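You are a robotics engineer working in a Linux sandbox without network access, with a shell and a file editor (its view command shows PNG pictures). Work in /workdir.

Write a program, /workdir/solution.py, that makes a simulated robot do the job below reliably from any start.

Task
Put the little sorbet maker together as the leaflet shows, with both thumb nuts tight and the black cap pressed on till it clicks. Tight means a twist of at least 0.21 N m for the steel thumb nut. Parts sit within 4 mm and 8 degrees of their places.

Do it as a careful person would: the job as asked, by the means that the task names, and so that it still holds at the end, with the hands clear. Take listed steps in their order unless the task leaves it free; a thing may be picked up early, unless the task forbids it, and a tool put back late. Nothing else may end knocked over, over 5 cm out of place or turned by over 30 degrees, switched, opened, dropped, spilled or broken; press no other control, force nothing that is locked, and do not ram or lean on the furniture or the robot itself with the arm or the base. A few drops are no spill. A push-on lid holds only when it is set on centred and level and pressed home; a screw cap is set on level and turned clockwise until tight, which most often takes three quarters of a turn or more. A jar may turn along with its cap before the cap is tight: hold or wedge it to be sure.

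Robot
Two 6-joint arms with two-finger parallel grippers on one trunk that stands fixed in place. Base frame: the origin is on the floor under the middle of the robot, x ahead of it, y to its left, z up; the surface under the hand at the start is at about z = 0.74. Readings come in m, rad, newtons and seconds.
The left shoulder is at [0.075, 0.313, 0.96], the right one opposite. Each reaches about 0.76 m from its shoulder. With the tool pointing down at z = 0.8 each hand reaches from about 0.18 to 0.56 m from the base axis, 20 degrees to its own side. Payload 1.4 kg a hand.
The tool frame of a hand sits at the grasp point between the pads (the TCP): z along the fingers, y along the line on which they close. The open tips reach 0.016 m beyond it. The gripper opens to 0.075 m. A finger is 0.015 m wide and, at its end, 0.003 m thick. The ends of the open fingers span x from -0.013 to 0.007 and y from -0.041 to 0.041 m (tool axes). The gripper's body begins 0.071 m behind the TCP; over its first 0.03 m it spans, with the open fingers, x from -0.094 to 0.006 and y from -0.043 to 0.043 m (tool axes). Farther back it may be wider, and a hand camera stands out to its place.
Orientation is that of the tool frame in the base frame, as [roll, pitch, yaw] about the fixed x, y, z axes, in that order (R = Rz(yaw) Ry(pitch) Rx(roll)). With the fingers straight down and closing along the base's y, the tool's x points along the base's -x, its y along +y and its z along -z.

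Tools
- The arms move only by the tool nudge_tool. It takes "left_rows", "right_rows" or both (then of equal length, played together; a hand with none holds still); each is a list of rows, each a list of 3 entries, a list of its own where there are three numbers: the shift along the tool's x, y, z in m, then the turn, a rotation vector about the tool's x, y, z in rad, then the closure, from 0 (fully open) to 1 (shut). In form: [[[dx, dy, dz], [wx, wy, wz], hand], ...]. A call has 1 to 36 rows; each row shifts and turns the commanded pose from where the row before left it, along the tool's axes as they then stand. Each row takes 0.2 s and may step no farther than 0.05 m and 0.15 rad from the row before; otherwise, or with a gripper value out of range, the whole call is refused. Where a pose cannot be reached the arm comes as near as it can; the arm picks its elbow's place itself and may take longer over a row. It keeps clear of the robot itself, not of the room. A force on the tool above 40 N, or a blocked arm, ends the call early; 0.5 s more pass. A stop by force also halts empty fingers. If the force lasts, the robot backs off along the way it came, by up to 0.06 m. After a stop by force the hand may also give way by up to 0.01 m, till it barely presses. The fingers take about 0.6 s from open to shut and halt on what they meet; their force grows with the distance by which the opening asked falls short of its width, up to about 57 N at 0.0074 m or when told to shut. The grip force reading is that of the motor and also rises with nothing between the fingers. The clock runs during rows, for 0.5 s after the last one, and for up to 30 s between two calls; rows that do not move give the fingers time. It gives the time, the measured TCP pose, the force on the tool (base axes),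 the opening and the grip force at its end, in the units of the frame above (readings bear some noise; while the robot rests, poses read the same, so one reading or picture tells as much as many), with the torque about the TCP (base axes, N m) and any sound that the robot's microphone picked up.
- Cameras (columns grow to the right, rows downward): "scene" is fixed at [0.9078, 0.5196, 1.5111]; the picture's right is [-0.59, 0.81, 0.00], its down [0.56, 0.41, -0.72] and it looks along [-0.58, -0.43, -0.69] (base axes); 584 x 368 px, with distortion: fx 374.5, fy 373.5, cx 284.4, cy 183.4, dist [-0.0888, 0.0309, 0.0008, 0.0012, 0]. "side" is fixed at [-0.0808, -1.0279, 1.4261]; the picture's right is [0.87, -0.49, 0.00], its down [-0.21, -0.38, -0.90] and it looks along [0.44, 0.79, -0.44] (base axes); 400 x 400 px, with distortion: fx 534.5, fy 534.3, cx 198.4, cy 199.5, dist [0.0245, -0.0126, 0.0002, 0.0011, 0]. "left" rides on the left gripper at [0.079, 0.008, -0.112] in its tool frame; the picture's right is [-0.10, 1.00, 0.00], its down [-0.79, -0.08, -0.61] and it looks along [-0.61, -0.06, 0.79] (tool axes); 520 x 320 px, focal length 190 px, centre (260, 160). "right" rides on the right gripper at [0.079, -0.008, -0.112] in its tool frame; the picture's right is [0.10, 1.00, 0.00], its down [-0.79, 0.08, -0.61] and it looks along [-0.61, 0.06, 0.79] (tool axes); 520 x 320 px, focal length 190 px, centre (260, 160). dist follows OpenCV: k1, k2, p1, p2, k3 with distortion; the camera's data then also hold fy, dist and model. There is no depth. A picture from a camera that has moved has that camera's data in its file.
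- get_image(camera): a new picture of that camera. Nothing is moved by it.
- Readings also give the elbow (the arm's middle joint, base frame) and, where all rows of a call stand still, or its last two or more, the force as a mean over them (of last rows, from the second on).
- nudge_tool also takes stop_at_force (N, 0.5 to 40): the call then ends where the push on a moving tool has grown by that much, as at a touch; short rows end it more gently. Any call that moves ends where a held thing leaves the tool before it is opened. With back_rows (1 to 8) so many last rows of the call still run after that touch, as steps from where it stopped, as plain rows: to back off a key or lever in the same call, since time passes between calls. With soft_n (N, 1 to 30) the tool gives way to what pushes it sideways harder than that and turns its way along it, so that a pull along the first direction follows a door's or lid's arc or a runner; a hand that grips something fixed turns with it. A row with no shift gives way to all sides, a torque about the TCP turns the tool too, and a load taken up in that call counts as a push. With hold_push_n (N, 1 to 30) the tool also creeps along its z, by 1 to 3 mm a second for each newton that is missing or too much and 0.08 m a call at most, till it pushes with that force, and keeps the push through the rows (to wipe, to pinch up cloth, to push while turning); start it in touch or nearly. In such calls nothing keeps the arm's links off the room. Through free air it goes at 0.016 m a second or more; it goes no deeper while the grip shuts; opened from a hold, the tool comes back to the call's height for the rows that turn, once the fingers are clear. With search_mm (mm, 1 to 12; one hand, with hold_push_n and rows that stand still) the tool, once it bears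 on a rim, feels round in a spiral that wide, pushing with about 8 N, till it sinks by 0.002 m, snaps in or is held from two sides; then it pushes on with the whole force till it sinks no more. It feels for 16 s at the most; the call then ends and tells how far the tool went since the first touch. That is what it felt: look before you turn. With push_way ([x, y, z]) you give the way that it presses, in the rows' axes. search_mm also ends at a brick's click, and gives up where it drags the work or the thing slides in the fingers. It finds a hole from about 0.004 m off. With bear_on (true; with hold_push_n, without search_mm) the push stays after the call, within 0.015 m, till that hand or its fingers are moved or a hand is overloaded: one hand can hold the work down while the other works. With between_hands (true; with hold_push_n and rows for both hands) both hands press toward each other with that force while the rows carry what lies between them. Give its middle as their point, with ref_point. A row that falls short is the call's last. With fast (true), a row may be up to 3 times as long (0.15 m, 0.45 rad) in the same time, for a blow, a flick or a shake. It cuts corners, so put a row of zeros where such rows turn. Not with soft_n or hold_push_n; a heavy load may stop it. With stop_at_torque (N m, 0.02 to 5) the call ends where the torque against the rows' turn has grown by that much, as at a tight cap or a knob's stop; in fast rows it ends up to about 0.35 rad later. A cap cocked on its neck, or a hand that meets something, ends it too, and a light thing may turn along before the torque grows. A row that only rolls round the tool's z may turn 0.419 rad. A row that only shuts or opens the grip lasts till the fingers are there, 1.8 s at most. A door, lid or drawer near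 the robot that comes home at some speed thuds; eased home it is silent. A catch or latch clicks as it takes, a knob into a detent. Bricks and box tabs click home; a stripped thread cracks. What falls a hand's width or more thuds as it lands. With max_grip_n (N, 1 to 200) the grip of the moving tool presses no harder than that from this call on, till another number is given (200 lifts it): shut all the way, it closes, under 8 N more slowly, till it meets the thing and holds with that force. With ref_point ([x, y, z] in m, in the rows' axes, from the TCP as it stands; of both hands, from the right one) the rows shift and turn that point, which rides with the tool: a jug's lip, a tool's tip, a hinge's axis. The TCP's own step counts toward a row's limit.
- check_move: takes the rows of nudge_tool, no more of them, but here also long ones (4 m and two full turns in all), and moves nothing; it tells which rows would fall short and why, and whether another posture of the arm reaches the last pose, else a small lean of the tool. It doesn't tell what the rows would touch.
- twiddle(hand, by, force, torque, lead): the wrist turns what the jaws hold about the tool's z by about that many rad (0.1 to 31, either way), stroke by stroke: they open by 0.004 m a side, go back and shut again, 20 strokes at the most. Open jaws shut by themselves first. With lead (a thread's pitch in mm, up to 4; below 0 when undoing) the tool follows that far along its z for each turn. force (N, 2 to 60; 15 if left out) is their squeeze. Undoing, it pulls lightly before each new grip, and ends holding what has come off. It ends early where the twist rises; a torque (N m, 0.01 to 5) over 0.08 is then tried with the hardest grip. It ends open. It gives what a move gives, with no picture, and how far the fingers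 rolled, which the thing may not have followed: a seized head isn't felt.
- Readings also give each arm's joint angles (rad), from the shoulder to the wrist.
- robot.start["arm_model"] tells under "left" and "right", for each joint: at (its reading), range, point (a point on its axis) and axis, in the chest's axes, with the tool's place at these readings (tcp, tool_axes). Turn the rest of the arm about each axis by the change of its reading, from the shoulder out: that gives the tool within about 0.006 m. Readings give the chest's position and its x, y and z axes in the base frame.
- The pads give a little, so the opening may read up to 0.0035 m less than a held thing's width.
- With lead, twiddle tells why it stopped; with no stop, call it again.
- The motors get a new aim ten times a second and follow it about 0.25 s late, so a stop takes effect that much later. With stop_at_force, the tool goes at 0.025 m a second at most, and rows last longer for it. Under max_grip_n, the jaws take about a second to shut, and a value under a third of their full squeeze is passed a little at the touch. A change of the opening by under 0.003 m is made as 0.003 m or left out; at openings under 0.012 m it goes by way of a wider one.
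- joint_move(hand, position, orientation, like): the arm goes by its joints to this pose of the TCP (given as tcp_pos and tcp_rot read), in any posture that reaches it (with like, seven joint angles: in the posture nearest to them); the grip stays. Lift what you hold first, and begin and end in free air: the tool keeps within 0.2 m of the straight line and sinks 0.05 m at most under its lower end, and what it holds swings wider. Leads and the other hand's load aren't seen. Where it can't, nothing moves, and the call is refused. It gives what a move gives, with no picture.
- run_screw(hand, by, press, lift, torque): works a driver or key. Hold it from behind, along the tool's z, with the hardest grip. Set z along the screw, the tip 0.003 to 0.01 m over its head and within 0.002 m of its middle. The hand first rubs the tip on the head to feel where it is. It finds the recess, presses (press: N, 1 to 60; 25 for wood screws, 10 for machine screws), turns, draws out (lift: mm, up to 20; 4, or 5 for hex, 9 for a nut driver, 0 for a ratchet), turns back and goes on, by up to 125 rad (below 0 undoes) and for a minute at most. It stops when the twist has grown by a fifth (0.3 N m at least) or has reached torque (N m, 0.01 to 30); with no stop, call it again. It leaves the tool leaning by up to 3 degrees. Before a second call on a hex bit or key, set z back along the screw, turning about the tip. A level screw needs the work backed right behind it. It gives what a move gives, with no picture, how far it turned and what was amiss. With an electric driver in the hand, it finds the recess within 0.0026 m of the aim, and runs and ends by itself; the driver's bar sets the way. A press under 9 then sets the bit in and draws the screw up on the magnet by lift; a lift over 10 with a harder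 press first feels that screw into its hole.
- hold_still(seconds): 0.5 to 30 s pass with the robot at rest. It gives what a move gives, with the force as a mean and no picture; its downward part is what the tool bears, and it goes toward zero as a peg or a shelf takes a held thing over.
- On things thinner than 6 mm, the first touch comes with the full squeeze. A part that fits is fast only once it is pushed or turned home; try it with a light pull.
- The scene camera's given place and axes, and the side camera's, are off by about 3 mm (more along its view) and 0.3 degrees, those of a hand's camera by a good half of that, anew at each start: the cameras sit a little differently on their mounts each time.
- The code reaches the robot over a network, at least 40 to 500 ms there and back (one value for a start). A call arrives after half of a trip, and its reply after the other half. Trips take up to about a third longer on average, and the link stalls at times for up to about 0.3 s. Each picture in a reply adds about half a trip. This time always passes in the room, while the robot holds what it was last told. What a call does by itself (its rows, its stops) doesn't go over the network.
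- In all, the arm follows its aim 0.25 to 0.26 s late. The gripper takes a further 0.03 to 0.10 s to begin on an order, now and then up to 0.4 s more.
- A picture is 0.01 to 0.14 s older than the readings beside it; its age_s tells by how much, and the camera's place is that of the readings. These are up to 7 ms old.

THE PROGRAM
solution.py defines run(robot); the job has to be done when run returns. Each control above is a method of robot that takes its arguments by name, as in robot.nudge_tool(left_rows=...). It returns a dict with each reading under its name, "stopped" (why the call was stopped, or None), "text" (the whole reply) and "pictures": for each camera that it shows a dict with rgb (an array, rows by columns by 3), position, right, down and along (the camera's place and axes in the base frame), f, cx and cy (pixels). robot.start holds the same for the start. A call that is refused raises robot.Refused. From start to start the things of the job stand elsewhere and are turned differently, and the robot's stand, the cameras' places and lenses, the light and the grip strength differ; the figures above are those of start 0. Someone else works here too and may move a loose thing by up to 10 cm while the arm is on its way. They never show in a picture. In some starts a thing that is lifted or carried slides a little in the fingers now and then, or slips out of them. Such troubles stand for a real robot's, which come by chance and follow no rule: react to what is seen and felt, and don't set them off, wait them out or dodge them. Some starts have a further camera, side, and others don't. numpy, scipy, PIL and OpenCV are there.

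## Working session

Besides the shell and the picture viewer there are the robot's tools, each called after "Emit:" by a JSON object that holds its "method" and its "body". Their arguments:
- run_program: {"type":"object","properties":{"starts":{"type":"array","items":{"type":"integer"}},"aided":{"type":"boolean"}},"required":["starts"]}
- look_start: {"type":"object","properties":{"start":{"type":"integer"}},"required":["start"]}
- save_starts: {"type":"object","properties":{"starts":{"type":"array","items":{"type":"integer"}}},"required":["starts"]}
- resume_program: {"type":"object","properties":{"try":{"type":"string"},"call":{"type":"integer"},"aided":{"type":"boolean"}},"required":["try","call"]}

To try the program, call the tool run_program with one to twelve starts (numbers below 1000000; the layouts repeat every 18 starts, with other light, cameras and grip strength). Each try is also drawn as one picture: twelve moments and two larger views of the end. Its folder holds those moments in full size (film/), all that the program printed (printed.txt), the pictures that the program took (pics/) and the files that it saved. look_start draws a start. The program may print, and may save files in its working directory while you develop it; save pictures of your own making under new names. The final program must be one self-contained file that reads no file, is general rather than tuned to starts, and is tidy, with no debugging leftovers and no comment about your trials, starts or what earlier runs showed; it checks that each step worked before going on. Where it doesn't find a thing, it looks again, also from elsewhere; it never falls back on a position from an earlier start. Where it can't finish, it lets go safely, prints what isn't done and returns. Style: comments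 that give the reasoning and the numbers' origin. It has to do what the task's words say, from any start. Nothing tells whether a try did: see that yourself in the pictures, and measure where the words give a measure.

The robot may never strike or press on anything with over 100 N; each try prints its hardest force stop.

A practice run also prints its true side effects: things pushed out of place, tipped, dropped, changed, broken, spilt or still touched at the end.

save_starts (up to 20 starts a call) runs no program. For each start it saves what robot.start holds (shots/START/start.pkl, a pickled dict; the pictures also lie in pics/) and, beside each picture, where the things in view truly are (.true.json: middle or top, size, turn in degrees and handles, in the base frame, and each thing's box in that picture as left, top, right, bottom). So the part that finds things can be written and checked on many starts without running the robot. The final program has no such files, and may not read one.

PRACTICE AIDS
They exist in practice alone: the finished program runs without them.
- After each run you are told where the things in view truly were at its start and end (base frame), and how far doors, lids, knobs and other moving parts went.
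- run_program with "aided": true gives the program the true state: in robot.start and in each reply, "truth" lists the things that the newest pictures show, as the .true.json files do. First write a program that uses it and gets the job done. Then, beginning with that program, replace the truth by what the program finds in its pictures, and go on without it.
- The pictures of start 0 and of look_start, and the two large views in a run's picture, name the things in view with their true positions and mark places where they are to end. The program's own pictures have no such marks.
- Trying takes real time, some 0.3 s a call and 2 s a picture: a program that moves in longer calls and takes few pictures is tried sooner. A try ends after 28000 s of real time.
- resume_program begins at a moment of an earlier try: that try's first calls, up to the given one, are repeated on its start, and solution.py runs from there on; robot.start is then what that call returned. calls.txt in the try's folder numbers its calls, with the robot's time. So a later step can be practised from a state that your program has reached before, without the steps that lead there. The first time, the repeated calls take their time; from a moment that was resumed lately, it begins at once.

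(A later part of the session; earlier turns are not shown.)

```bash
cd /workdir; cat src/c_arm.py; cat src/i_grasp.py
```

```text
# ----------------------------------------------------------------------------
# One arm: its readings, its calibration and the rows that move it.
# ----------------------------------------------------------------------------
# How far a moving joint trails its command, and half the play of its gear
# (rad); both measured by moving single joints to and fro under the camera.
FRICTION_LAG = np.array([5.0, 10.0, 10.0, 8.0, 7.5, 5.0]) * 1e-3
GEAR_PLAY = np.array([2.8, 0.65, 0.3, 0.2, 0.8, 0.8]) * 1e-3
# The joints' springiness (N m/rad), from how far they sag under the parts' weights.
STIFFNESS = np.array([80, 80, 80, 10, 10, 10])
# Half the play that the arm's own weight takes up, and the torque (N m) that it needs for that.
WEIGHT_PLAY = np.array([0, 5.0, 0, 2.0, 1.6, 0]) * 1e-3
PLAY_TORQUE = np.array([1, 0.3, 1, 0.08, 0.08, 1])
# Unknowns of the calibration: joint offsets, sag per N m, the place of the arm's foot and that of the camera
# on its mount. Their expected values and spreads are from fits to some thousand pictures in all postures.
OFFSET, SAG, FOOT, MOUNT = (slice(6 * i, 6 * i + 6) for i in range(4))
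ERROR_MEAN = np.r_[[0, 0, -1, 0, 0, 0], [0, 0.8, 1.05, 4.2, 10.5, 45], [3, 0, -1, 0, -17, 0], [0] * 6] * 1e-3
ERROR_SPREAD = np.r_[[7, 7, 7, 45, 25, 50], [0.001, 0.15, 0.4, 0.5, 1, 10], [11, 3, 3, 3, 6, 3],
                     [1.6, 1.6, 1.6, 2, 2, 6]] * 1e-3
FULL_OPENING = 0.075
EMPTY = 2.5 * MM    # the fingers close farther than this only on nothing; on the can's round wall they read 4 mm


def camera_pose(picture):
    u, _, vt = np.linalg.svd(np.array([picture[axis] for axis in ("right", "down", "along")]).T)
    return make_pose(picture["position"], u @ vt)


def camera_mount(side):
    """The hand camera's pose in the tool frame, as the readings have it."""
    sign = 1 if side == "left" else -1
    R = Rotation.from_euler("xyz", [-37.77, 0, 90 + sign * 5.6], degrees=True).as_matrix()
    return make_pose([0.079, sign * 0.0077, -0.1124], R)


class Arm:
    def __init__(self, robot, side):
        self.robot, self.side = robot, side
        self.errors = ERROR_MEAN.copy()
        self.way = np.zeros(6)      # each joint's last direction of travel, -1 to 1
        self.play = np.zeros(6)     # where each gear stands in its play, -1 to 1
        self.bias = np.zeros(6)     # command less reading, apart from friction
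        self.skew = np.zeros(6)     # the camera's reading less the tool's, which is constant in the base frame
        self.closure, self.load = 0.0, NO_LOAD
        self.held = self.grip = None    # the body in the fingers, and its pose in the tool frame
        self.first_grip = None          # that pose as it was when they closed, or after the body slid in them
        self.sounds = []
        self.read(robot.start)
        self.aim = forward(side, self.q)    # the commanded pose, which no reading tells
        self.goal = self.q.copy()           # the joint angles that the command should give

    def read(self, reply):
        side = self.side
        R = Rotation.from_euler("xyz", reply[side + "_tcp_rot"]).as_matrix()
        self.q = inverse(side, make_pose(reply[side + "_tcp_pos"], R))
        self.opening = reply[side + "_opening"]
        self.force = np.array(reply[side + "_ft_force"])
        self.torque = np.array(reply[side + "_ft_torque"])
        self.sounds.append(str(reply.get("heard")))
        self.reply = reply
        extra = [l for l in reply.get('text', '').split('\n') if l and not l.startswith(('t:', 'left', 'right', 'chest'))]  #dbg
        if reply is not self.robot.start and (extra or reply['stopped']): print('   >>', reply['t'], reply['stopped'], extra, [k for k in reply if not k.startswith(('left', 'right', 'chest', 'stopped', 'text', 't', 'pictures', 'real'))])  #dbg

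    def angles(self, camera):
        """The joint readings that go with a reading of the camera's pose, which is less noisy than the tool's."""
        return inverse(self.side, moved(camera, -self.skew) @ inv(camera_mount(self.side)))

    def true_frames(self, q, play):
        """Joint frames with the calibration's corrections applied."""
        e = self.errors
        torque = gravity_torque(joint_frames(self.side, q))
        frames = joint_frames(self.side, q + e[OFFSET] + e[SAG] * torque - GEAR_PLAY * play
                              + WEIGHT_PLAY * np.tanh(torque / PLAY_TORQUE))
        foot = shift(SHOULDER[self.side])
        return moved(foot, e[FOOT]) @ inv(foot) @ frames

    def mount(self):
        return moved(camera_mount(self.side), self.errors[MOUNT])

    @property
    def frames(self):
        return self.true_frames(self.q, self.play)

    @property
    def pose(self):
        """Where the TCP truly is."""
        return self.frames[6]

    @property
    def target(self):
        """Where the TCP was last sent."""
        return self.true_frames(self.goal, self.play)[6]

    def solve(self, T, play=0.0):
        """The joint readings at which the TCP truly is at T; NaN out of reach."""
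        q = inverse(self.side, T)
        for _ in range(3):
            q = inverse(self.side, forward(self.side, q) @ inv(self.true_frames(q, play)[..., 6, :, :]) @ T)
        return q

    def reach(self, T):
        """As solve, for poses that the arm has to reach."""
        q = self.solve(T, self.play)
        if not joint_room(q).min() > 0:
            raise Trouble(f"the {self.side} arm cannot reach where it has to go")
        return q

    def command(self, q, push=0.0):
        """The pose to ask for, so that the joints come to rest at q and push with this force at the load's centre."""
        frames = self.true_frames(q, 0.0)
        # The robot makes up for the weight of its links, but not for what the hand holds.
        torque = (push - self.load[3] * GRAVITY) @ jacobian(frames, apply(frames[6], self.load[:3]))[:3]
        return forward(self.side, np.clip(q + self.bias + FRICTION_LAG * self.way + torque / STIFFNESS, Q_MIN, Q_MAX))

    def rows(self, path, push=0.0):
        """Rows that lead the joints through path."""
        rows = []
        for q, pushing in zip(path, np.broadcast_to(push, (len(path), 3))):
            change = q - self.goal
            self.way = np.clip(self.way + change / 0.003, -1, 1)
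            self.play = np.clip(self.play + change / GEAR_PLAY, -1, 1)
            self.goal = q
            for aim in line(self.aim, self.command(q, pushing), 0.048, 0.145):
                # The robot rounds the rows; rounded here already, they add up to a known pose.
                step = difference(inv(self.aim) @ aim, np.eye(4))
                step = np.r_[step[:3].round(4), step[3:].round(3)]
                rows.append([step[:3].tolist(), step[3:].tolist(), float(self.closure)])
                self.aim = self.aim @ moved(np.eye(4), step)
        return rows

    def finger_rows(self, opening):
        """A row that only moves the fingers; it lasts till they are there."""
        self.closure = float(np.clip(1 - opening / FULL_OPENING, 0, 1))
        return [[[0.0] * 3, [0.0] * 3, self.closure]]

    def play_rows(self, rows, **options):
        """Returns why the rows were stopped early, if they were."""
        for first in range(0, len(rows), 36):
            self.read(self.robot.nudge_tool(**{self.side + "_rows": rows[first:first + 36]}, **options))
            if stopped := self.reply["stopped"]:
                self.relax()
                return stopped
        # Friction and light touches keep a joint off its goal by some hundredths of a radian at most.
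        if np.abs(self.goal - self.q).max() > 0.15:
            self.relax()
            return "held back"
        return "emptied" if self.held and self.opening < EMPTY else None

    def follow(self, path, push=0.0, **options):
        """Play a joint path, 0.2 s a point."""
        return self.play_rows(self.rows(path, push), **options)

    def run(self, path, push=0.0):
        """Play a joint path on which nothing should stop the arm."""
        if stopped := self.follow(path, push):
            raise Trouble(f"the {self.side} arm was {stopped}")

    def relax(self):
        """Command the hand to where it is; after a stop the robot has changed the command in a way of its own."""
        self.freeze()
        self.aim = self.command(self.goal)
        self.resync()

    def learn(self):
        """In free air, take a little of what the joints still miss into the next commands; most of it is chance."""
        self.bias += 0.1 * np.clip(self.goal - self.q, -0.015, 0.015)

    def resync(self):
        """Make sure of the commanded pose: unlike the rows, joint_move takes it as a whole."""
        angles = Rotation.from_matrix(self.aim[:3, :3]).as_euler("xyz")
        with contextlib.suppress(self.robot.Refused):
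            self.read(self.robot.joint_move(hand=self.side, position=self.aim[:3, 3].tolist(),
                                            orientation=angles.tolist(), like=self.reply[self.side + "_joint angles"]))

    def glide(self, corners, pace=0.13):
        """Straight joint moves from corner to corner, each begun and ended gently."""
        path = [self.goal]
        for q in corners:
            n = int(np.ceil(np.abs(q - path[-1]).max() / pace)) + 3
            speeds = np.minimum(np.minimum(np.arange(n) + 0.7, np.arange(n)[::-1] + 0.3) / 2.5, 1)
            path += list(path[-1] + np.outer(np.cumsum(speeds) / speeds.sum(), q - path[-1]))
        return self.follow(path[1:])

    def freeze(self):
        """Command the joints to where they are, so that friction holds those that are not moved next."""
        self.goal, self.way = self.q.copy(), np.zeros(6)

    def straight(self, T, step=0.008):
        """The joint path on which the TCP goes straight from its target to T."""
        return self.reach(line(self.target, T, step, 6 * step))

    def withdraw(self, way):
        """Shift the hand by way, or as far along it as the arm reaches."""
        path = self.solve(line(self.target, shift(way) @ self.target, 0.008), self.play)
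        self.run(list(itertools.takewhile(lambda q: joint_room(q) > 0.01, path)))


# ----------------------------------------------------------------------------
# Choosing how to take a part, so that the same hold also lets it be set down.
# ----------------------------------------------------------------------------
# The fingers open by this much more than the part is wide; in tight places by less, at a cost.
SLACK = 0.016
SLACKS = ((SLACK, 0.0), (0.009, 2.0))
LIFT = 0.036    # lifts the fingertips, which reach 16 mm beyond the TCP, 20 mm clear
FLAT = 60 * DEG
ON_FLATS = 26.5 * MM    # a nut is 25 mm wide over its flats and 29 mm over its corners
HARDEST_PRESS = 44      # N; the arm's own flex takes a sixth of it, so the tool stays under the robot's stop at 40 N


def symmetries(shape):
    return spin(2, np.arange(shape.folds or 24) * 2 * np.pi / (shape.folds or 24))


@functools.cache
def holds(shape):
    """For each pinch: its width, the hand's poses in the part's frame, and their costs."""
    found = []
    for centre, axis, width, cost in shape.pinches:
        across = EZ if abs(axis[2]) < 0.5 else EX
        frames = [make_pose(centre, np.c_[np.cross(y, across), y, across]) for y in (axis, -axis)]
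        # The finger narrows to its tip, so the deeper the part sits the better; its middle is at x = -1 mm.
        leans, depths = (a.ravel() for a in np.meshgrid(np.arange(0, 360, 6) * DEG, np.arange(1, 14, 3) * MM))
        hands = np.concatenate([frame @ spin(1, leans) @ shift(np.c_[0 * depths + MM, 0 * depths, -depths])
                                for frame in frames])
        costs = cost + np.tile(depths / 0.008, 2) ** 2
        # Nothing but the pads may touch the part; inside the can they do so with their edges.
        balls, aloft = hand_balls(width + (SLACK if shape is CAN else 0.006)), shift(0, 0, 1)
        free = gap_to([Body(shape, aloft)], apply(aloft @ hands, balls[:, :3]), balls[:, 3]) > 0.002
        found.append((width, hands[free], costs[free]))
    return found


def way_in(hands):
    """The direction from which open fingers come: as upright as it can be along the pads."""
    y = hands[..., :3, 1]
    return unit(EZ - y * y[..., 2:])


def stance_cost(room, hands, lifts, leeway=0.0):
    """How awkward it is to have the hand at each pose, and lifted from it by each of lifts; inf if it cannot be."""
    costs = np.where((hands[:, 2, 2] < -0.1) & (np.abs(hands[:, 2, 1]) < 0.6), 3 * hands[:, 2, 1] ** 2, np.inf)
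    postures = []
    for lift in [np.zeros((len(hands), 3)), *lifts]:
        fine = np.flatnonzero(np.isfinite(costs))
        q = np.zeros((len(hands), 6))
        if len(fine):
            q[fine] = room.arm.solve(shift(np.broadcast_to(lift, (len(hands), 3))[fine]) @ hands[fine])
        spare = joint_room(q)
        costs += np.where(spare > 0.05, (0.1 / np.maximum(spare, 0.05)) ** 2, np.inf) / (1 + len(lifts))
        postures.append(q)
    for q, least in zip(postures, [1.5 * MM] + [4 * MM] * len(lifts)):
        fine = np.flatnonzero(np.isfinite(costs))
        for part in np.array_split(fine, len(fine) // 300 + 1) if len(fine) else ():
            gaps = room.gap(q[part]) + leeway
            costs[part] += np.where(gaps > least, (2 * least / np.maximum(gaps, least)) ** 2, np.inf)
    return costs


@dataclasses.dataclass
class Move:
    """One way to carry a part."""
    cost: float = np.inf
    arm: Arm = None
    body: Body = None
    width: float = 0.0          # of the part between the fingers
    opening: float = 0.0
    hand: np.ndarray = None     # the hand's pose in the part's frame
    goal: np.ndarray = None     # the pose that the part is to have
    sweep: float = 0.0          # for a nut, how far the hand can turn round it, half of that to either side
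    push: np.ndarray = None     # for the cap, the direction in which to press it


def hover_height(body, hands):
    """How far to lift the hand till its fingers are 20 mm clear of the part."""
    return np.maximum(apply(body.pose, body.shape.hull)[:, 2].max() - hands[..., 2, 3], 0) + LIFT


def setting_costs(room, hands, goals, rise):
    """For each hand and goal, the cost of bringing the part there from rise (m) above."""
    return stance_cost(room, (goals @ hands[:, None]).reshape(-1, 4, 4), [rise * EZ]).reshape(len(hands), -1)


def plan_move(arms, room_for, body, lift, goals, rise, leeway):
    """The least awkward move that lifts body by lift (m) and brings it to one of the goals.

    Where it takes the part, the arm may use up leeway (m) of the room that it usually keeps.
    """
    best, turns = Move(), symmetries(body.shape)
    for (slack, tight), (width, hands, costs), arm in itertools.product(SLACKS, holds(body.shape), arms):
        hands, costs = hands[costs + tight < best.cost], costs[costs + tight < best.cost] + tight
        if len(hands) == 0:
            continue
        room = room_for(arm, width + slack, without=[body])
        taking = (body.pose @ turns @ hands[:, None]).reshape(-1, 4, 4)
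        lifts = [way_in(taking) * hover_height(body, taking)[:, None]] + ([lift * EZ] if lift > LIFT else [])
        taking = stance_cost(room, taking, lifts, leeway).reshape(len(hands), -1)
        fine = costs + taking.min(1) < best.cost
        if not fine.any():
            continue
        hands, costs, taking = hands[fine], costs[fine], taking[fine]
        setting = setting_costs(room, hands, goals, rise)
        costs = costs + taking.min(1) + setting.min(1)
        k = costs.argmin()
        if costs[k] < best.cost:
            turn = turns[taking[k].argmin()]
            best = Move(costs[k], arm, body, width, width + slack, turn @ hands[k], goals[setting[k].argmin()] @ inv(turn))
    return best


def stroke_within(sweep):
    """A stroke of whole flats brings the fingers back on flats; a loose nut also turns along by its corners."""
    return sweep // FLAT * FLAT or sweep


def plan_strokes(arms, room_for, nut, seat):
    """The best hold in which to run a nut down to its seat; short strokes cost more, as more of them are needed."""
    best, (width, hands, costs), step = Move(), holds(NUT)[0], 10 * DEG
    goals, opening = seat @ spin(2, np.arange(36) * step), width + SLACK
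    # Fingers that lie nearly level would rub on the bridge.
    costs = costs + (np.arccos(-hands[:, 2, 2]) / (58 * DEG)) ** 4
    for arm in arms:
        low, high = (setting_costs(room_for(arm, opening, without=[nut]), hands, goals, rise) for rise in (0.009, 0.05))
        for steps in (4, 5, 7, 8, 9, 13, 19):
            first = steps // 2
            total = np.mean([np.roll(low, k - first, 1) for k in range(steps + 1)], 0) + 0.2 * high
            total += costs[:, None] + 9 * FLAT / stroke_within(steps * step) + 10 / steps
            k, middle = np.unravel_index(total.argmin(), total.shape)
            if total[k, middle] < best.cost:
                goal = goals[middle] @ spin(2, (first - steps / 2) * step)
                hand = spin(2, heading(goal) - heading(nut.pose)) @ hands[k]
                best = Move(total[k, middle], arm, nut, width, opening, hand, sweep=steps * step)
    return best


def fingertip(hands):
    """The lower edge of the shut fingers' end (tool frame)."""
    return np.multiply.outer(np.where(hands[..., 2, 0] > 0, FINGER[0, 1], FINGER[0, 2]), EX) + FINGER[0, 0] * EZ


def plan_press(arms, room_for, cap):
    """The best way to press on the cap's top with shut fingers.

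    The soft joints need a command far beyond the touch, and the robot counts itself blocked once that is turned
    0.45 rad from the hand. So the posture should bend little; a push that leans away from the shoulder helps.
    """
    best, top = Move(), apply(cap.pose, CAP.high * EZ)
    hands = np.array([spin(2, yaw * DEG) @ spin(1, np.pi - pitch * DEG)
                      for yaw in range(-90, 91, 10) for pitch in range(-12, 61, 4)])
    hands = shift(top + 2 * MM * EZ) @ hands @ shift(-fingertip(hands))
    for arm in arms:
        costs = stance_cost(room_for(arm, 0.0, without=[cap]), hands, [LIFT * EZ])
        away = unit((top - SHOULDER[arm.side]) * [1, 1, 0])
        for hand, cost in zip(hands[np.isfinite(costs)], costs[np.isfinite(costs)]):
            J = jacobian(arm.true_frames(arm.solve(hand), 0.0), top)
            for lean in (0, 0.06, 0.12, 0.2, 0.3):
                bend = norm(J[3:] @ ((lean * away - EZ) @ J[:3] / STIFFNESS)) * HARDEST_PRESS
                total = 0.3 * cost + (bend / 0.36) ** 6 + (lean / 0.15) ** 2
                if total < best.cost:
                    best = Move(total, arm, cap, hand=inv(cap.pose) @ hand, push=unit(lean * away - EZ))
                    best.bend = bend  #dbg
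    return best


def standing(shape):
    """How a shape leans when it stands on the table; the crank's arm sinks till its end touches."""
    return spin(1, (9 if shape is CRANK else 0) * DEG)


def free_spots(shape, lean, bench, others):
    """Lists of poses in which shape can be set down with this lean, one for each of a few handy spots."""
    def beside_board(points):
        return BOARD.distance(apply(inv(bench.pose), points).reshape(-1, 3) * [1, 1, 0] + BOARD.middle * EZ)

    # The table's near edge is 0.265 m before the bench's origin, and its right edge 0.7 m beside it.
    corner = np.maximum(bench.position[:2] - [0.245, 0.65], [0.17, -1])
    places = grid([0.1, 0.45, 0], 0.02) + [corner[0] + 0.12, 0, 0]
    handy = norm(np.c_[places[:, 0] - 0.34, 0.5 * (np.abs(places[:, 1]) - 0.15)])
    lean = shift(-apply(lean, shape.middle)) @ lean
    turns = shift(0, 0, TABLE - apply(lean, shape.hull)[:, 2].min()) @ symmetries(CAN) @ lean
    skin, taken, others = shape.skin(), [], [other for other in others if other is not bench]
    for place in places[np.argsort(handy)]:
        if all(norm(place - old) > 0.06 for old in taken):
            # It has to stand wholly on the board or wholly off it.
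            on_board = beside_board(place)[0] <= 0
            poses = shift(place + on_board * BOARD.high * EZ) @ turns
            points = apply(poses, skin)
            edge = beside_board(points).reshape(len(poses), -1)
            free = ((edge <= 0) if on_board else (edge > 0.01)).all(1) & (points[..., :2].min(1) > corner).all(1)
            free &= gap_to(others, points, 0.0, table=False) > 0.025
            # Seen from 31 mm over the board, only what stands on it or round it comes nearer than 30 mm.
            points[..., 2] = TABLE + 0.039
            free &= gap_to([bench], points, 0.0, table=False) > 0.03
            if free.mean() >= 0.1:
                taken.append(place)
                yield poses[free]
```

```bash
cd /workdir; cat src/g_fit.py; cat src/h_find.py; cat src/f_parts.py
```

```text
# ----------------------------------------------------------------------------
# Fitting shapes to pictures. Most parts are bright steel that mirrors the room,
# so only edges count, whichever side of them is the lighter.
# ----------------------------------------------------------------------------
def edge_offsets(view, pixels, normals, reach):
    """For each point the likeliest edge across it: its offset (px) and strength (0 to 1)."""
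    steps = np.arange(-np.ceil(2.5 * reach + 1.5), np.ceil(2.5 * reach + 1.5) + 0.1, 0.5)
    sideways = np.array([-1.0, 0, 1])[:, None, None, None] * (normals[:, ::-1] * [1, -1])[:, None]
    profile = sample(view.colour, pixels[:, None] + steps[:, None] * normals[:, None] + sideways).mean(0)
    slope, steps = norm(profile[:, 2:] - profile[:, :-2]), steps[2:-2]
    before, middle, after = slope[:, :-2], slope[:, 1:-1], slope[:, 2:]
    strength = middle ** 2 / (middle ** 2 + view.faint ** 2) * ((middle > before) & (middle >= after))
    # A strong edge has a weak halo beside it, which must not be taken for one.
    strength *= np.minimum(1, 2 * middle / (maximum_filter1d(middle, 11, axis=1) + 1e-6)) ** 2
    pick = np.arange(len(pixels)), (strength * np.exp(-0.5 * (steps / reach) ** 2)).argmax(1)
    fine = 0.25 * (after - before)[pick] / np.maximum((2 * middle - before - after)[pick], 1e-6)
    return steps[pick[1]] + np.clip(fine, -0.25, 0.25), strength[pick]


def edge_equations(views, bodies, others, reach):
    """Normal equations for the poses of the cameras and then of the bodies.

    Each body gets a score (the share of its edges that is seen where it should
    be) and the number of its edge points in sight.
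    """
    size = 6 * (len(views) + len(bodies))
    H, g = np.zeros((size, size)), np.zeros(size)
    for i, body in enumerate(bodies, len(views)):
        found = body.seen = 0.0
        for k, view in enumerate(views):
            points, pixels, normals, weights = visible_edges(view, body, [b for b in (*bodies, *others) if b is not body])
            if len(points) == 0:
                continue
            # A view that is only planned has no picture; it is taken to show what it should.
            planned = view.colour is None
            offset, strength = (0 * weights, 0.7) if planned else edge_offsets(view, pixels, normals, reach)
            found += weights @ (strength * np.exp(-0.5 * (offset / 0.7) ** 2))
            body.seen += weights.sum()
            weights = weights * strength / (1 + (offset / reach) ** 2) ** 2 / (0.5 * reach) ** 2
            by_point = (normals[:, None] @ view.by_point(points))[:, 0]
            J = np.c_[-by_point, -np.cross(points - view.camera[:3, 3], by_point),
                      by_point, np.cross(points - body.position, by_point)]
            index = np.r_[6 * k:6 * k + 6, 6 * i:6 * i + 6]
            H[np.ix_(index, index)] += J.T * weights @ J
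            g[index] -= J.T @ (weights * offset)
        body.score = found / (body.seen + 3)
    return H, g


def prior_equations(views, bodies, rests):
    """Normal equations that hold the cameras and the bodies to where they are expected."""
    J, misses = np.eye(6 * (len(views) + len(bodies))), list(rests)
    for i, body in enumerate(bodies, len(views)):
        misses.append(difference(body.pose, body.base.pose @ body.expected if body.base else body.expected))
        if body.base:
            k = len(views) + bodies.index(body.base)
            J[6 * i:6 * i + 6, 6 * k:6 * k + 6] = -carried(body.position - body.base.position)
    weighted = J.T / np.concatenate([item.spread for item in (*views, *bodies)]) ** 2
    return weighted @ J, weighted @ np.concatenate(misses)


def fit(views, bodies, others=(), reaches=(3, 2, 1.5, 1, 1, 0.8), trust=1.0):
    """Move the bodies till their edges, which count by trust, lie on those in the pictures.

    The cameras may give a little too; returns their poses.
    """
    rests = np.zeros((len(views), 6))
    for reach in reaches:
        (H, g), (stiffness, pull) = edge_equations(views, bodies, others, reach), prior_equations(views, bodies, rests)
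        steps = -np.linalg.solve(trust * H + stiffness, trust * g + pull).reshape(-1, 6)
        rests += steps[:len(views)]
        for view, rest in zip(views, rests):
            view.place(view.rest + rest)
        for body, step in zip(bodies, steps[len(views):]):
            body.pose = moved(body.pose, step)
    cameras = [view.camera for view in views]
    for view in views:
        view.place(view.rest)
    return cameras


def edge_field(colour, faint):
    """Edge strength times (cos, sin) of twice the edge normal's angle; clutter averages out in it."""
    gx, gy = (cv2.Sobel(colour, cv2.CV_32F, *order, scale=1 / 8) for order in ((1, 0), (0, 1)))
    xx, yy, xy = (cv2.transform(product, np.ones((1, 3))) for product in (gx * gx, gy * gy, gx * gy))
    return np.dstack([xx - yy, 2 * xy]) / (cv2.dilate(xx + yy, np.ones((3, 3))) + faint ** 2)[..., None]


def doubled(normals):
    return np.c_[normals[:, 0] ** 2 - normals[:, 1] ** 2, 2 * normals[:, 0] * normals[:, 1]]


def search(views, shape, poses, shifts, others=()):
    """Try each pose with each shift (base axes); returns the best pose and its score."""
    scores = np.zeros((len(poses), len(shifts)))
    for score, pose in zip(scores, poses):
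        total = 3.0
        for view in views:
            points, pixels, normals, weights = visible_edges(view, Body(shape, pose), others)
            if len(points) < 5:
                continue
            # Over a small range the outline only moves in the picture, so one map serves all shifts.
            middle = points.mean(0)
            moves = view.project(middle + shifts)[0] - view.project(middle)[0]
            margin = min(int(np.abs(moves).max()) + 2, 60)
            low = np.floor(pixels.min(0)).astype(int)
            template = np.zeros((*(pixels.max(0) - low + 2).astype(int)[::-1], 2), np.float32)
            np.add.at(template, tuple(np.round(pixels - low).astype(int).T[::-1]), weights[:, None] * doubled(normals))
            size = np.array(template.shape[1::-1]) + 2 * margin
            window = cv2.warpAffine(view.field, np.c_[np.eye(2), margin - low], size, flags=cv2.INTER_NEAREST)
            score += sample(cv2.matchTemplate(window, template, cv2.TM_CCORR), moves + margin)
            total += weights.sum()
        score /= total
    i, k = np.unravel_index(scores.argmax(), scores.shape)
    return shift(shifts[k]) @ poses[i], scores[i, k]


def reconsider(views, body, guesses, others):
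    """One of many poses near body's, if the pictures clearly favour it; else None."""
    scores = np.zeros(len(guesses))
    for view in views:
        points, _, normals, weights = visible_edges(view, body, others)
        every = len(points) // 150 + 1
        points, signs = apply(inv(body.pose), points[::every]), (every * weights[:, None] * doubled(normals))[::every]
        for part in np.array_split(np.arange(len(guesses)), len(guesses) // 1000 + 1):
            scores[part] += (sample(view.field, view.project(apply(guesses[part], points))[0]) * signs).sum((1, 2))
    old, new = (Body(body.shape, pose, [0.0012] * 3 + [0.015] * 3) for pose in (body.pose, guesses[scores.argmax()]))
    for each in (old, new):
        fit(views, [each], others, trust=0.2)
    print('  reconsider', fmt(difference(old.pose, body.pose)), round(old.score, 2), fmt(difference(new.pose, body.pose)), round(new.score, 2), round(new.seen))  #dbg
    return new.pose if new.score > old.score + 0.03 + 0.5 / np.sqrt(new.seen + 1) else None


def slides(shape):
    """Ways in which a part can slide between the pads (tool frame), a millimetre apart."""
    x, z, turn = grid([0.008, 0.008, 0.12 * shape.size], MM).T
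    return shift(np.c_[x, 0 * x, z]) @ spin(1, turn / shape.size)


class Plan:
    """The pictures laid over each other on level planes. An edge shows sharply only at its true height."""
    CELL, LAYER = 2 * MM, 3 * MM
    BORDER = 65     # empty cells all round, for shapes that stick out of the plan

    def __init__(self, views, low, high):
        self.views, self.layers = views, {}
        self.low, self.size = np.array(low), np.ceil((np.array(high) - low) / self.CELL).astype(int)

    def layer(self, k):
        """At the height k * LAYER, maps (per cent) of level edges in 4 directions, of upright edges and of the tints.

        An edge that runs square to a map's direction counts below zero in it.
        """
        if k in self.layers:
            return self.layers[k]
        size, corner = self.size, np.r_[self.low, k * self.LAYER]
        total, count = np.zeros((6, *size[::-1]), np.float32), np.zeros(size[::-1], np.float32)
        for view in self.views:
            away = corner - view.camera[:3, 3]
            x, y = np.meshgrid(*(np.float32(away[i] + self.CELL * np.arange(size[i])) for i in (0, 1)), sparse=True)
            R = view.camera[:3, :3]
            lens = np.array([[view.f, 0, view.centre[0]], [0, view.f, view.centre[1]], [0, 0, 1]])
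            warp = lens @ R.T @ np.c_[self.CELL * EX, self.CELL * EY, away]
            colour, tints, clear = (cv2.warpPerspective(image, warp, size, flags=cv2.WARP_INVERSE_MAP | cv2.INTER_LINEAR)
                                    for image in (view.colour, view.tints, view.clear))
            # Steep views from near count most; what lies behind the camera does not count.
            squared, height = x * x + y * y + np.float32(1e-4), float(max(-away[2], 1e-3))
            weight = height / (squared + (height ** 2 + 0.01)) ** 1.5 * (clear > 252)
            weight *= float(R[0, 2]) * x + float(R[1, 2]) * y > 0.03 + height * R[2, 2]
            cos, sin = np.moveaxis(edge_field(colour, view.faint), 2, 0) * weight
            # An upright edge points away from the spot under the camera.
            total[:3] += [cos, sin, ((y * y - x * x) * cos - 2 * x * y * sin) / squared]
            total[3:] += np.moveaxis(tints, 2, 0) * (weight / 255)
            count += weight
        cos, sin, *others = (cv2.GaussianBlur(100 * t / (count + 3), (0, 0), 0.7) for t in total)
        maps = np.int8(np.round([cos, 0.707 * (cos + sin), sin, 0.707 * (sin - cos), *others]))
        self.layers[k] = np.pad(maps, ((0, 0), (self.BORDER,) * 2, (self.BORDER,) * 2))
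        return self.layers[k]

    def scan(self, shape, poses, others, count):
        """Slide the poses (given at x = y = 0) over the plan; returns the likeliest few free places."""
        best, which = np.zeros(self.size[::-1], np.float32), np.zeros(self.size[::-1], int)
        for i, pose in enumerate(poses):
            eye = apply(inv(pose), pose[:3, 3] + [-0.4, 0, 1])
            points, tangents = shape.edges_from(eye)
            keep = ~shape.hides(eye, points)
            points, tangents = points[keep], tangents[keep] @ pose[:3, :3].T
            # Directions 4 to 7 are square to 0 to 3; then come upright edges and the tints.
            steep = np.abs(tangents[:, 2]) > 0.8
            maps = np.where(steep, 8, np.round(np.arctan2(tangents[:, 0], -tangents[:, 1]) / np.pi * 8).astype(int) % 8)
            # Signs of each kind must show, or any straight line on the table would pass for a part.
            kinds = [(points[own], maps[own], own.mean() ** 0.5)
                     for own in (steep, ~steep & ((maps + 2) % 8 < 4), ~steep & ((maps + 2) % 8 >= 4)) if own.any()]
            kinds += [(spots, np.full(len(spots), 9 + tint), 0.4) for tint, spots in shape.spots.items()]
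            score = 0
            for points, maps, weight in kinds:
                picks = np.unique(np.linspace(0, len(points) - 1, 60).astype(int))
                cells = np.round(apply(pose, points[picks]) / [self.CELL, self.CELL, self.LAYER]).astype(int)
                total = np.zeros(self.size[::-1], np.int16)
                for (x, y, k), m in zip(cells + [self.BORDER, self.BORDER, 0], maps[picks]):
                    window = self.layer(k)[m - 4 * (m >= 4), y:y + self.size[1], x:x + self.size[0]]
                    (np.subtract if 4 <= m < 8 else np.add)(total, window, out=total)
                score = score + weight * cv2.log(np.maximum(total, 0) / np.float32(100 * len(picks)) + np.float32(0.03))
            score = np.exp(score / sum(weight for *_, weight in kinds))
            which[score > best] = i
            best = np.maximum(best, score)
        y, x = np.nonzero(best == cv2.dilate(best, np.ones((9, 9))))
        places = (shift(*(self.low + self.CELL * np.array([x[k], y[k]])), 0) @ poses[which[y[k], x[k]]]
                  for k in np.argsort(-best[y, x])[:500])
        return list(itertools.islice((pose for pose in places if has_room(shape, pose, others)), count))


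def has_room(shape, pose, others):
    """Whether a shape's middle keeps out of the other things."""
    middle = apply(pose, shape.hull.mean(0, keepdims=True))
    return all(other.shape.distance(apply(inv(other.pose), middle))[0] > 2 * MM for other in others)


def tinted(views, body):
    """How well the tint that shows least is seen where the body should have it (0 to 1)."""
    shares = [1.0]
    for tint, spots in body.shape.spots.items():
        pixels = [view.project(apply(body.pose, spots))[0] for view in views]
        clear = np.array([sample(view.clear, p) for view, p in zip(views, pixels)]) / 255
        seen = np.array([sample(view.tints, p)[:, tint] for view, p in zip(views, pixels)]) / 255
        shares.append((clear * seen).sum() / (clear.sum() + 0.1))
    return min(shares)


def best_views(views, body, others, count):
    """The views that show most of a body."""
    shown = [visible_edges(view, body, others)[3].sum() for view in views]
    return [views[k] for k in np.argsort(shown)[::-1][:count] if shown[k] > 3]


def refine(views, shape, pose, others, reach=0.006, turn=0.0):
    """The body that fits best within about reach (m) and turn (rad) of pose."""
    views = best_views(views, Body(shape, pose), others, 7)
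    middle = shift(shape.middle)
    turns = grid([turn, turn, turn * (shape.folds > 0)], max(turn, 1e-3))
    poses = [pose @ moved(middle, np.r_[0, 0, 0, t]) @ inv(middle) for t in turns]
    pose, _ = search(views, shape, poses, grid([reach] * 3, max(reach / 8, MM)), others)
    body = Body(shape, pose, [0.004] * 3 + [0.1] * 3)
    fit(views, [body], others)
    return body


# ----------------------------------------------------------------------------
# Finding a part anywhere on the table.
# ----------------------------------------------------------------------------
def resting(shape, step, leans, floors):
    """Poses in all headings (step in degrees), for each lean (pitch, roll) and floor (mm over the table)."""
    poses = []
    for pitch, roll in leans:
        lean = spin(1, pitch * DEG) @ spin(0, roll * DEG)
        lean = shift(-apply(lean, shape.middle)) @ lean
        folds = (shape.folds or 360) if pitch == roll == 0 else 1
        poses += [upright([0, 0, TABLE + floor * MM - apply(lean, shape.hull)[:, 2].min()], yaw * DEG) @ lean
                  for floor in floors for yaw in np.arange(0, 360 / folds, step)]
    return poses


def likely_poses(shape):
    """The usual poses of a shape, then the rarer ones. Small parts may lie on the board (8 mm) or lean on a rib."""
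    tipped = [(30, 0), (60, 0), (0, 60), (90, 0), (0, 90), (120, 0), (180, 0)]
    if shape is BENCH:
        return [[upright([0, 0, TABLE], yaw * DEG) @ shift(-BOARD.middle * [1, 1, 0]) for yaw in range(-3, 4)]]
    if shape is PAIL:
        return [resting(shape, 3, [(0, 0)], [0])]
    if shape is BRIDGE:
        return [resting(shape, 2, [(0, 0)], [0, 8, 20]) + resting(shape, 2, [(0, 22)], [8]),
                resting(shape, 2, [(0, 22), (3, 0), (0, 90)], [0, 12])]
    if shape is CRANK:
        return [resting(shape, 5, [(8, 0), (16, 0)], [0, 8]) + resting(shape, 5, [(0.1, 0)], [8]), resting(shape, 5, [(0, 88), (0, -88), (-40, 180)], [0, 8])]
    if shape in (NUT, CAP):
        return [resting(shape, 12, [(0, 0)], [0, 8]), resting(shape, 18, tipped, [0, 8])]
    return [resting(shape, 6, [(0, 0)], [0]), resting(shape, 4, [(0, 180)] + [(0, roll) for roll in (90, 80)], [0])]


def merit(views, body, others):
    """How well a fitted body explains the pictures; one that floats or is sunk in the table is no find."""
    floor = apply(body.pose, body.shape.hull)[:, 2].min() - TABLE
    if body.shape in (BENCH, PAIL, CAN, LID, DASHER):
        floor /= 5      # these are found before the table's height is known well
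    highest = 0.022 if body.shape in (BRIDGE, CRANK) else 0.011
    misplaced = max(-0.002 - floor, floor - highest, 0) / 0.004
    tint = tinted(best_views(views, body, others, 7), body)
    return body.score * min(1, 0.3 + tint) * np.exp(-misplaced ** 2)


# Over 18 layouts, true finds had a merit above this and false ones one below it.
SURE = {BENCH: 0.48, PAIL: 0.5, CAN: 0.46, DASHER: 0.5, LID: 0.65, BRIDGE: 0.68, CRANK: 0.55, NUT: 0.61, CAP: 0.58}


def find(plan, shape, others):
    """The body of this shape that the plan's pictures show best, with its merit as its score."""
    def tried(pose, turn):
        body = refine(plan.views, shape, pose, others, turn=turn)
        body.score = merit(plan.views, body, others) * has_room(shape, body.pose, others)
        return body

    best = Body(shape, shift(0, 0, -1))
    for poses in likely_poses(shape):
        places = plan.scan(BOARD if shape is BENCH else shape, poses, others, 2 if shape is PAIL else 6)
        found = [tried(pose, 0.0) for pose in places]
        found.sort(key=lambda body: -body.score)
        if found and found[0].score < SURE[shape] + 0.05 and shape not in (BENCH, PAIL):
            found += [tried(body.pose, 0.2) for body in found[:2]]
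        best = max([best, *found], key=lambda body: body.score)
        if best.score > SURE[shape]:
            break
    return best

# ----------------------------------------------------------------------------
# The parts, measured (mm) by fitting these shapes to close pictures of them.
# Each has its origin under its axis and z up, as it is to sit in the end.
# ----------------------------------------------------------------------------
TABLE = 0.74
STUD_X, STUD_TOP = 98, 197


def pail_shape():
    pail = Shape("pail", 2.5, folds=2)
    pail.turned([(0, 0), (71, 0), (83, 141), (74, 141), (63, 14), (0, 14)], smooth=[4])
    for radius, z in ((73, 16), (74, 31), (80.5, 106), (81.5, 120)):     # the two hoops
        pail.circle(radius, z)
    pail.turned([(51, 14), (51, 30), (43.3, 30), (43.3, 14)], smooth=[0, 3])    # the ring for the can
    for side in (1, -1):
        pail.box(sorted((80 * side, 113 * side)), 28.5, (159, 172))
        pail.box(sorted((80 * side, 88 * side)), 28, (87, 159))
        pail.turned([(4, 172), (4, STUD_TOP - 0.5), (0, STUD_TOP - 0.5)], at=(STUD_X * side, 0))
    return pail.paint(GREEN, [(x, y, 166) for x in (-106, -87, 87, 106) for y in (-9, 9)])


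def dasher_shape():
    dasher = Shape("dasher", folds=2).turned([(5.8, 12), (5.8, 165), (0, 165)], smooth=[0])
    dasher.box(9, 9, (165, 185)).turned([(3.4, 185), (3.4, 196), (0, 196)])
    dasher.box(72, 6, (0, 12)).box(6, 72, (0, 12)).box(48.6, 5.3, (87, 96)).box(5.3, 48.6, (51, 60))
    for side in (1, -1):
        blade = sorted((24.3 * side, 36.1 * side))
        dasher.box(blade, 6.4, (12, 102)).box(6.4, blade, (12, 66))
    return dasher


def bridge_shape():
    bridge = Shape("bridge", 2, folds=2).box(224, 30, (0, 12))
    for x, radius in ((-STUD_X, 4.9), (0, 7), (STUD_X, 4.9)):
        bridge.circle(radius, 0, (x, 0)).circle(radius, 12, (x, 0))
    return bridge.paint(GREEN, [(x, y, 8) for x in (-80, -55, -25, 25, 55, 80) for y in (-7, 7)])


def crank_shape():
    crank = Shape("crank", 1.2, folds=1).box(24, 24, (0, 18)).box((12, 73.5), 13.7, (11, 17))
    crank.outline(rectangle(10, 10), 0).outline(rectangle(10, 10), 18)
    crank.paint(GREEN, [(-8, 0, 9), (0, 8, 9), (0, -8, 9), (20, 0, 14), (35, 0, 14)])
    crank.paint(RED, [(66, 0, z) for z in (32, 40, 48, 56)])
    return crank.turned([(5.5, 17), (11, 34.5), (11, 57), (6, 66), (0, 66)], at=(66, 0), smooth=[1])


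def bench_shape():
    """The fixed board for the small parts, and what stands round it and must be left alone."""
    bench = Shape("bench", 4, folds=1).box((-160, 30), 250, (0, 8))
    for x, y, top in (((-20, 20), (55, 65), 20), ((-20, 20), (-65, -55), 20), ((-82, -42), (-42, -32), 19)):
        bench.box(x, y, (8, top))
    bench.box((-172, -122), (190, 480), (0, 8)).circle(68, 4, (-27, 256)).edge((67, -270, 0), (67, 150, 0))
    # The other kit's roof, column and small parts, and the other leaflets, which lean toward the robot.
    for x, y, top in (((-97, 43), (186, 326), 36), ((-164, -130), (202, 234), 94), ((-165, -129), (245, 480), 40),
                      ((67, 300), (-750, -272), 268), ((67, 300), (152, 650), 268)):
        bench.slab(x, y, (0, top))
    # Our leaflet leans back.
    bench.block(np.array([(x, y, z) for y in (-272, 152) for x, z in ((67, 0), (255, 268), (300, 268), (300, 0))]) * MM)
    return bench


BENCH, PAIL, DASHER, BRIDGE, CRANK = bench_shape(), pail_shape(), dasher_shape(), bridge_shape(), crank_shape()
BOARD = Shape("board", 2, folds=1).box((-160, 30), 250, (0, 8))
CAN = Shape("can", 2).turned([(0, 0), (42, 0), (42, 135), (40, 135), (40, 4), (0, 4)], smooth=[4])
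LID = Shape("lid").turned([(0, 0), (38.5, 0), (38.5, 7), (46, 7), (46, 10.5), (14, 10.5), (14, 27), (6.7, 27),
                           (6.7, 0)], smooth=[2, 8])
NUT = Shape("nut", 1, folds=6).prism(hexagon(25), 7, 18).turned([(4, 0), (9, 0), (9, 7)]).circle(4, 18)
CAP = Shape("cap", 1).turned([(0, 0), (10.8, 0), (10.8, 14.5), (9.3, 17), (5.5, 19.2), (0, 20.2)], smooth=[2, 3, 4])
CAP.paint(BLACK, grid([5, 5, 0], 5) + [0, 0, 10])


def level_axes(step, end=180):
    angle = np.arange(0, end, step) * DEG
    return np.c_[np.cos(angle), np.sin(angle), 0 * angle]


# The can is wider than the gripper opens, so it is taken by its wall. A higher cost marks a less firm hold.
CAN.pinch((41, 0, 124), EX, 2)
DASHER.pinch((0, 0, 154), level_axes(15), 12)
LID.pinch((0, 0, 20), EX, 28)
BRIDGE.pinch((0, 0, 7), EY, 30).pinch((0, 0, 6), EZ, 12, cost=3)
BRIDGE.pinch((0, 0, 10), EY, 30, cost=2).pinch((12, 0, 9), EY, 30, cost=8)
CRANK.pinch((0, 0, 11), EY, 24).pinch((66, 0, 46), level_axes(15), 22, cost=6).pinch((0, 0, 9), EZ, 18, cost=6)
# On the corners that the pictures show of a nut the fingers close to 25 mm and hold flat; on its sides, only to 28.
NUT.pinch((0, 0, 13), EX, 28.9).pinch((0, 0, 13), level_axes(15, 60)[1:], 28.9, cost=3)
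CAP.pinch((0, 0, 10), EX, 22)
```

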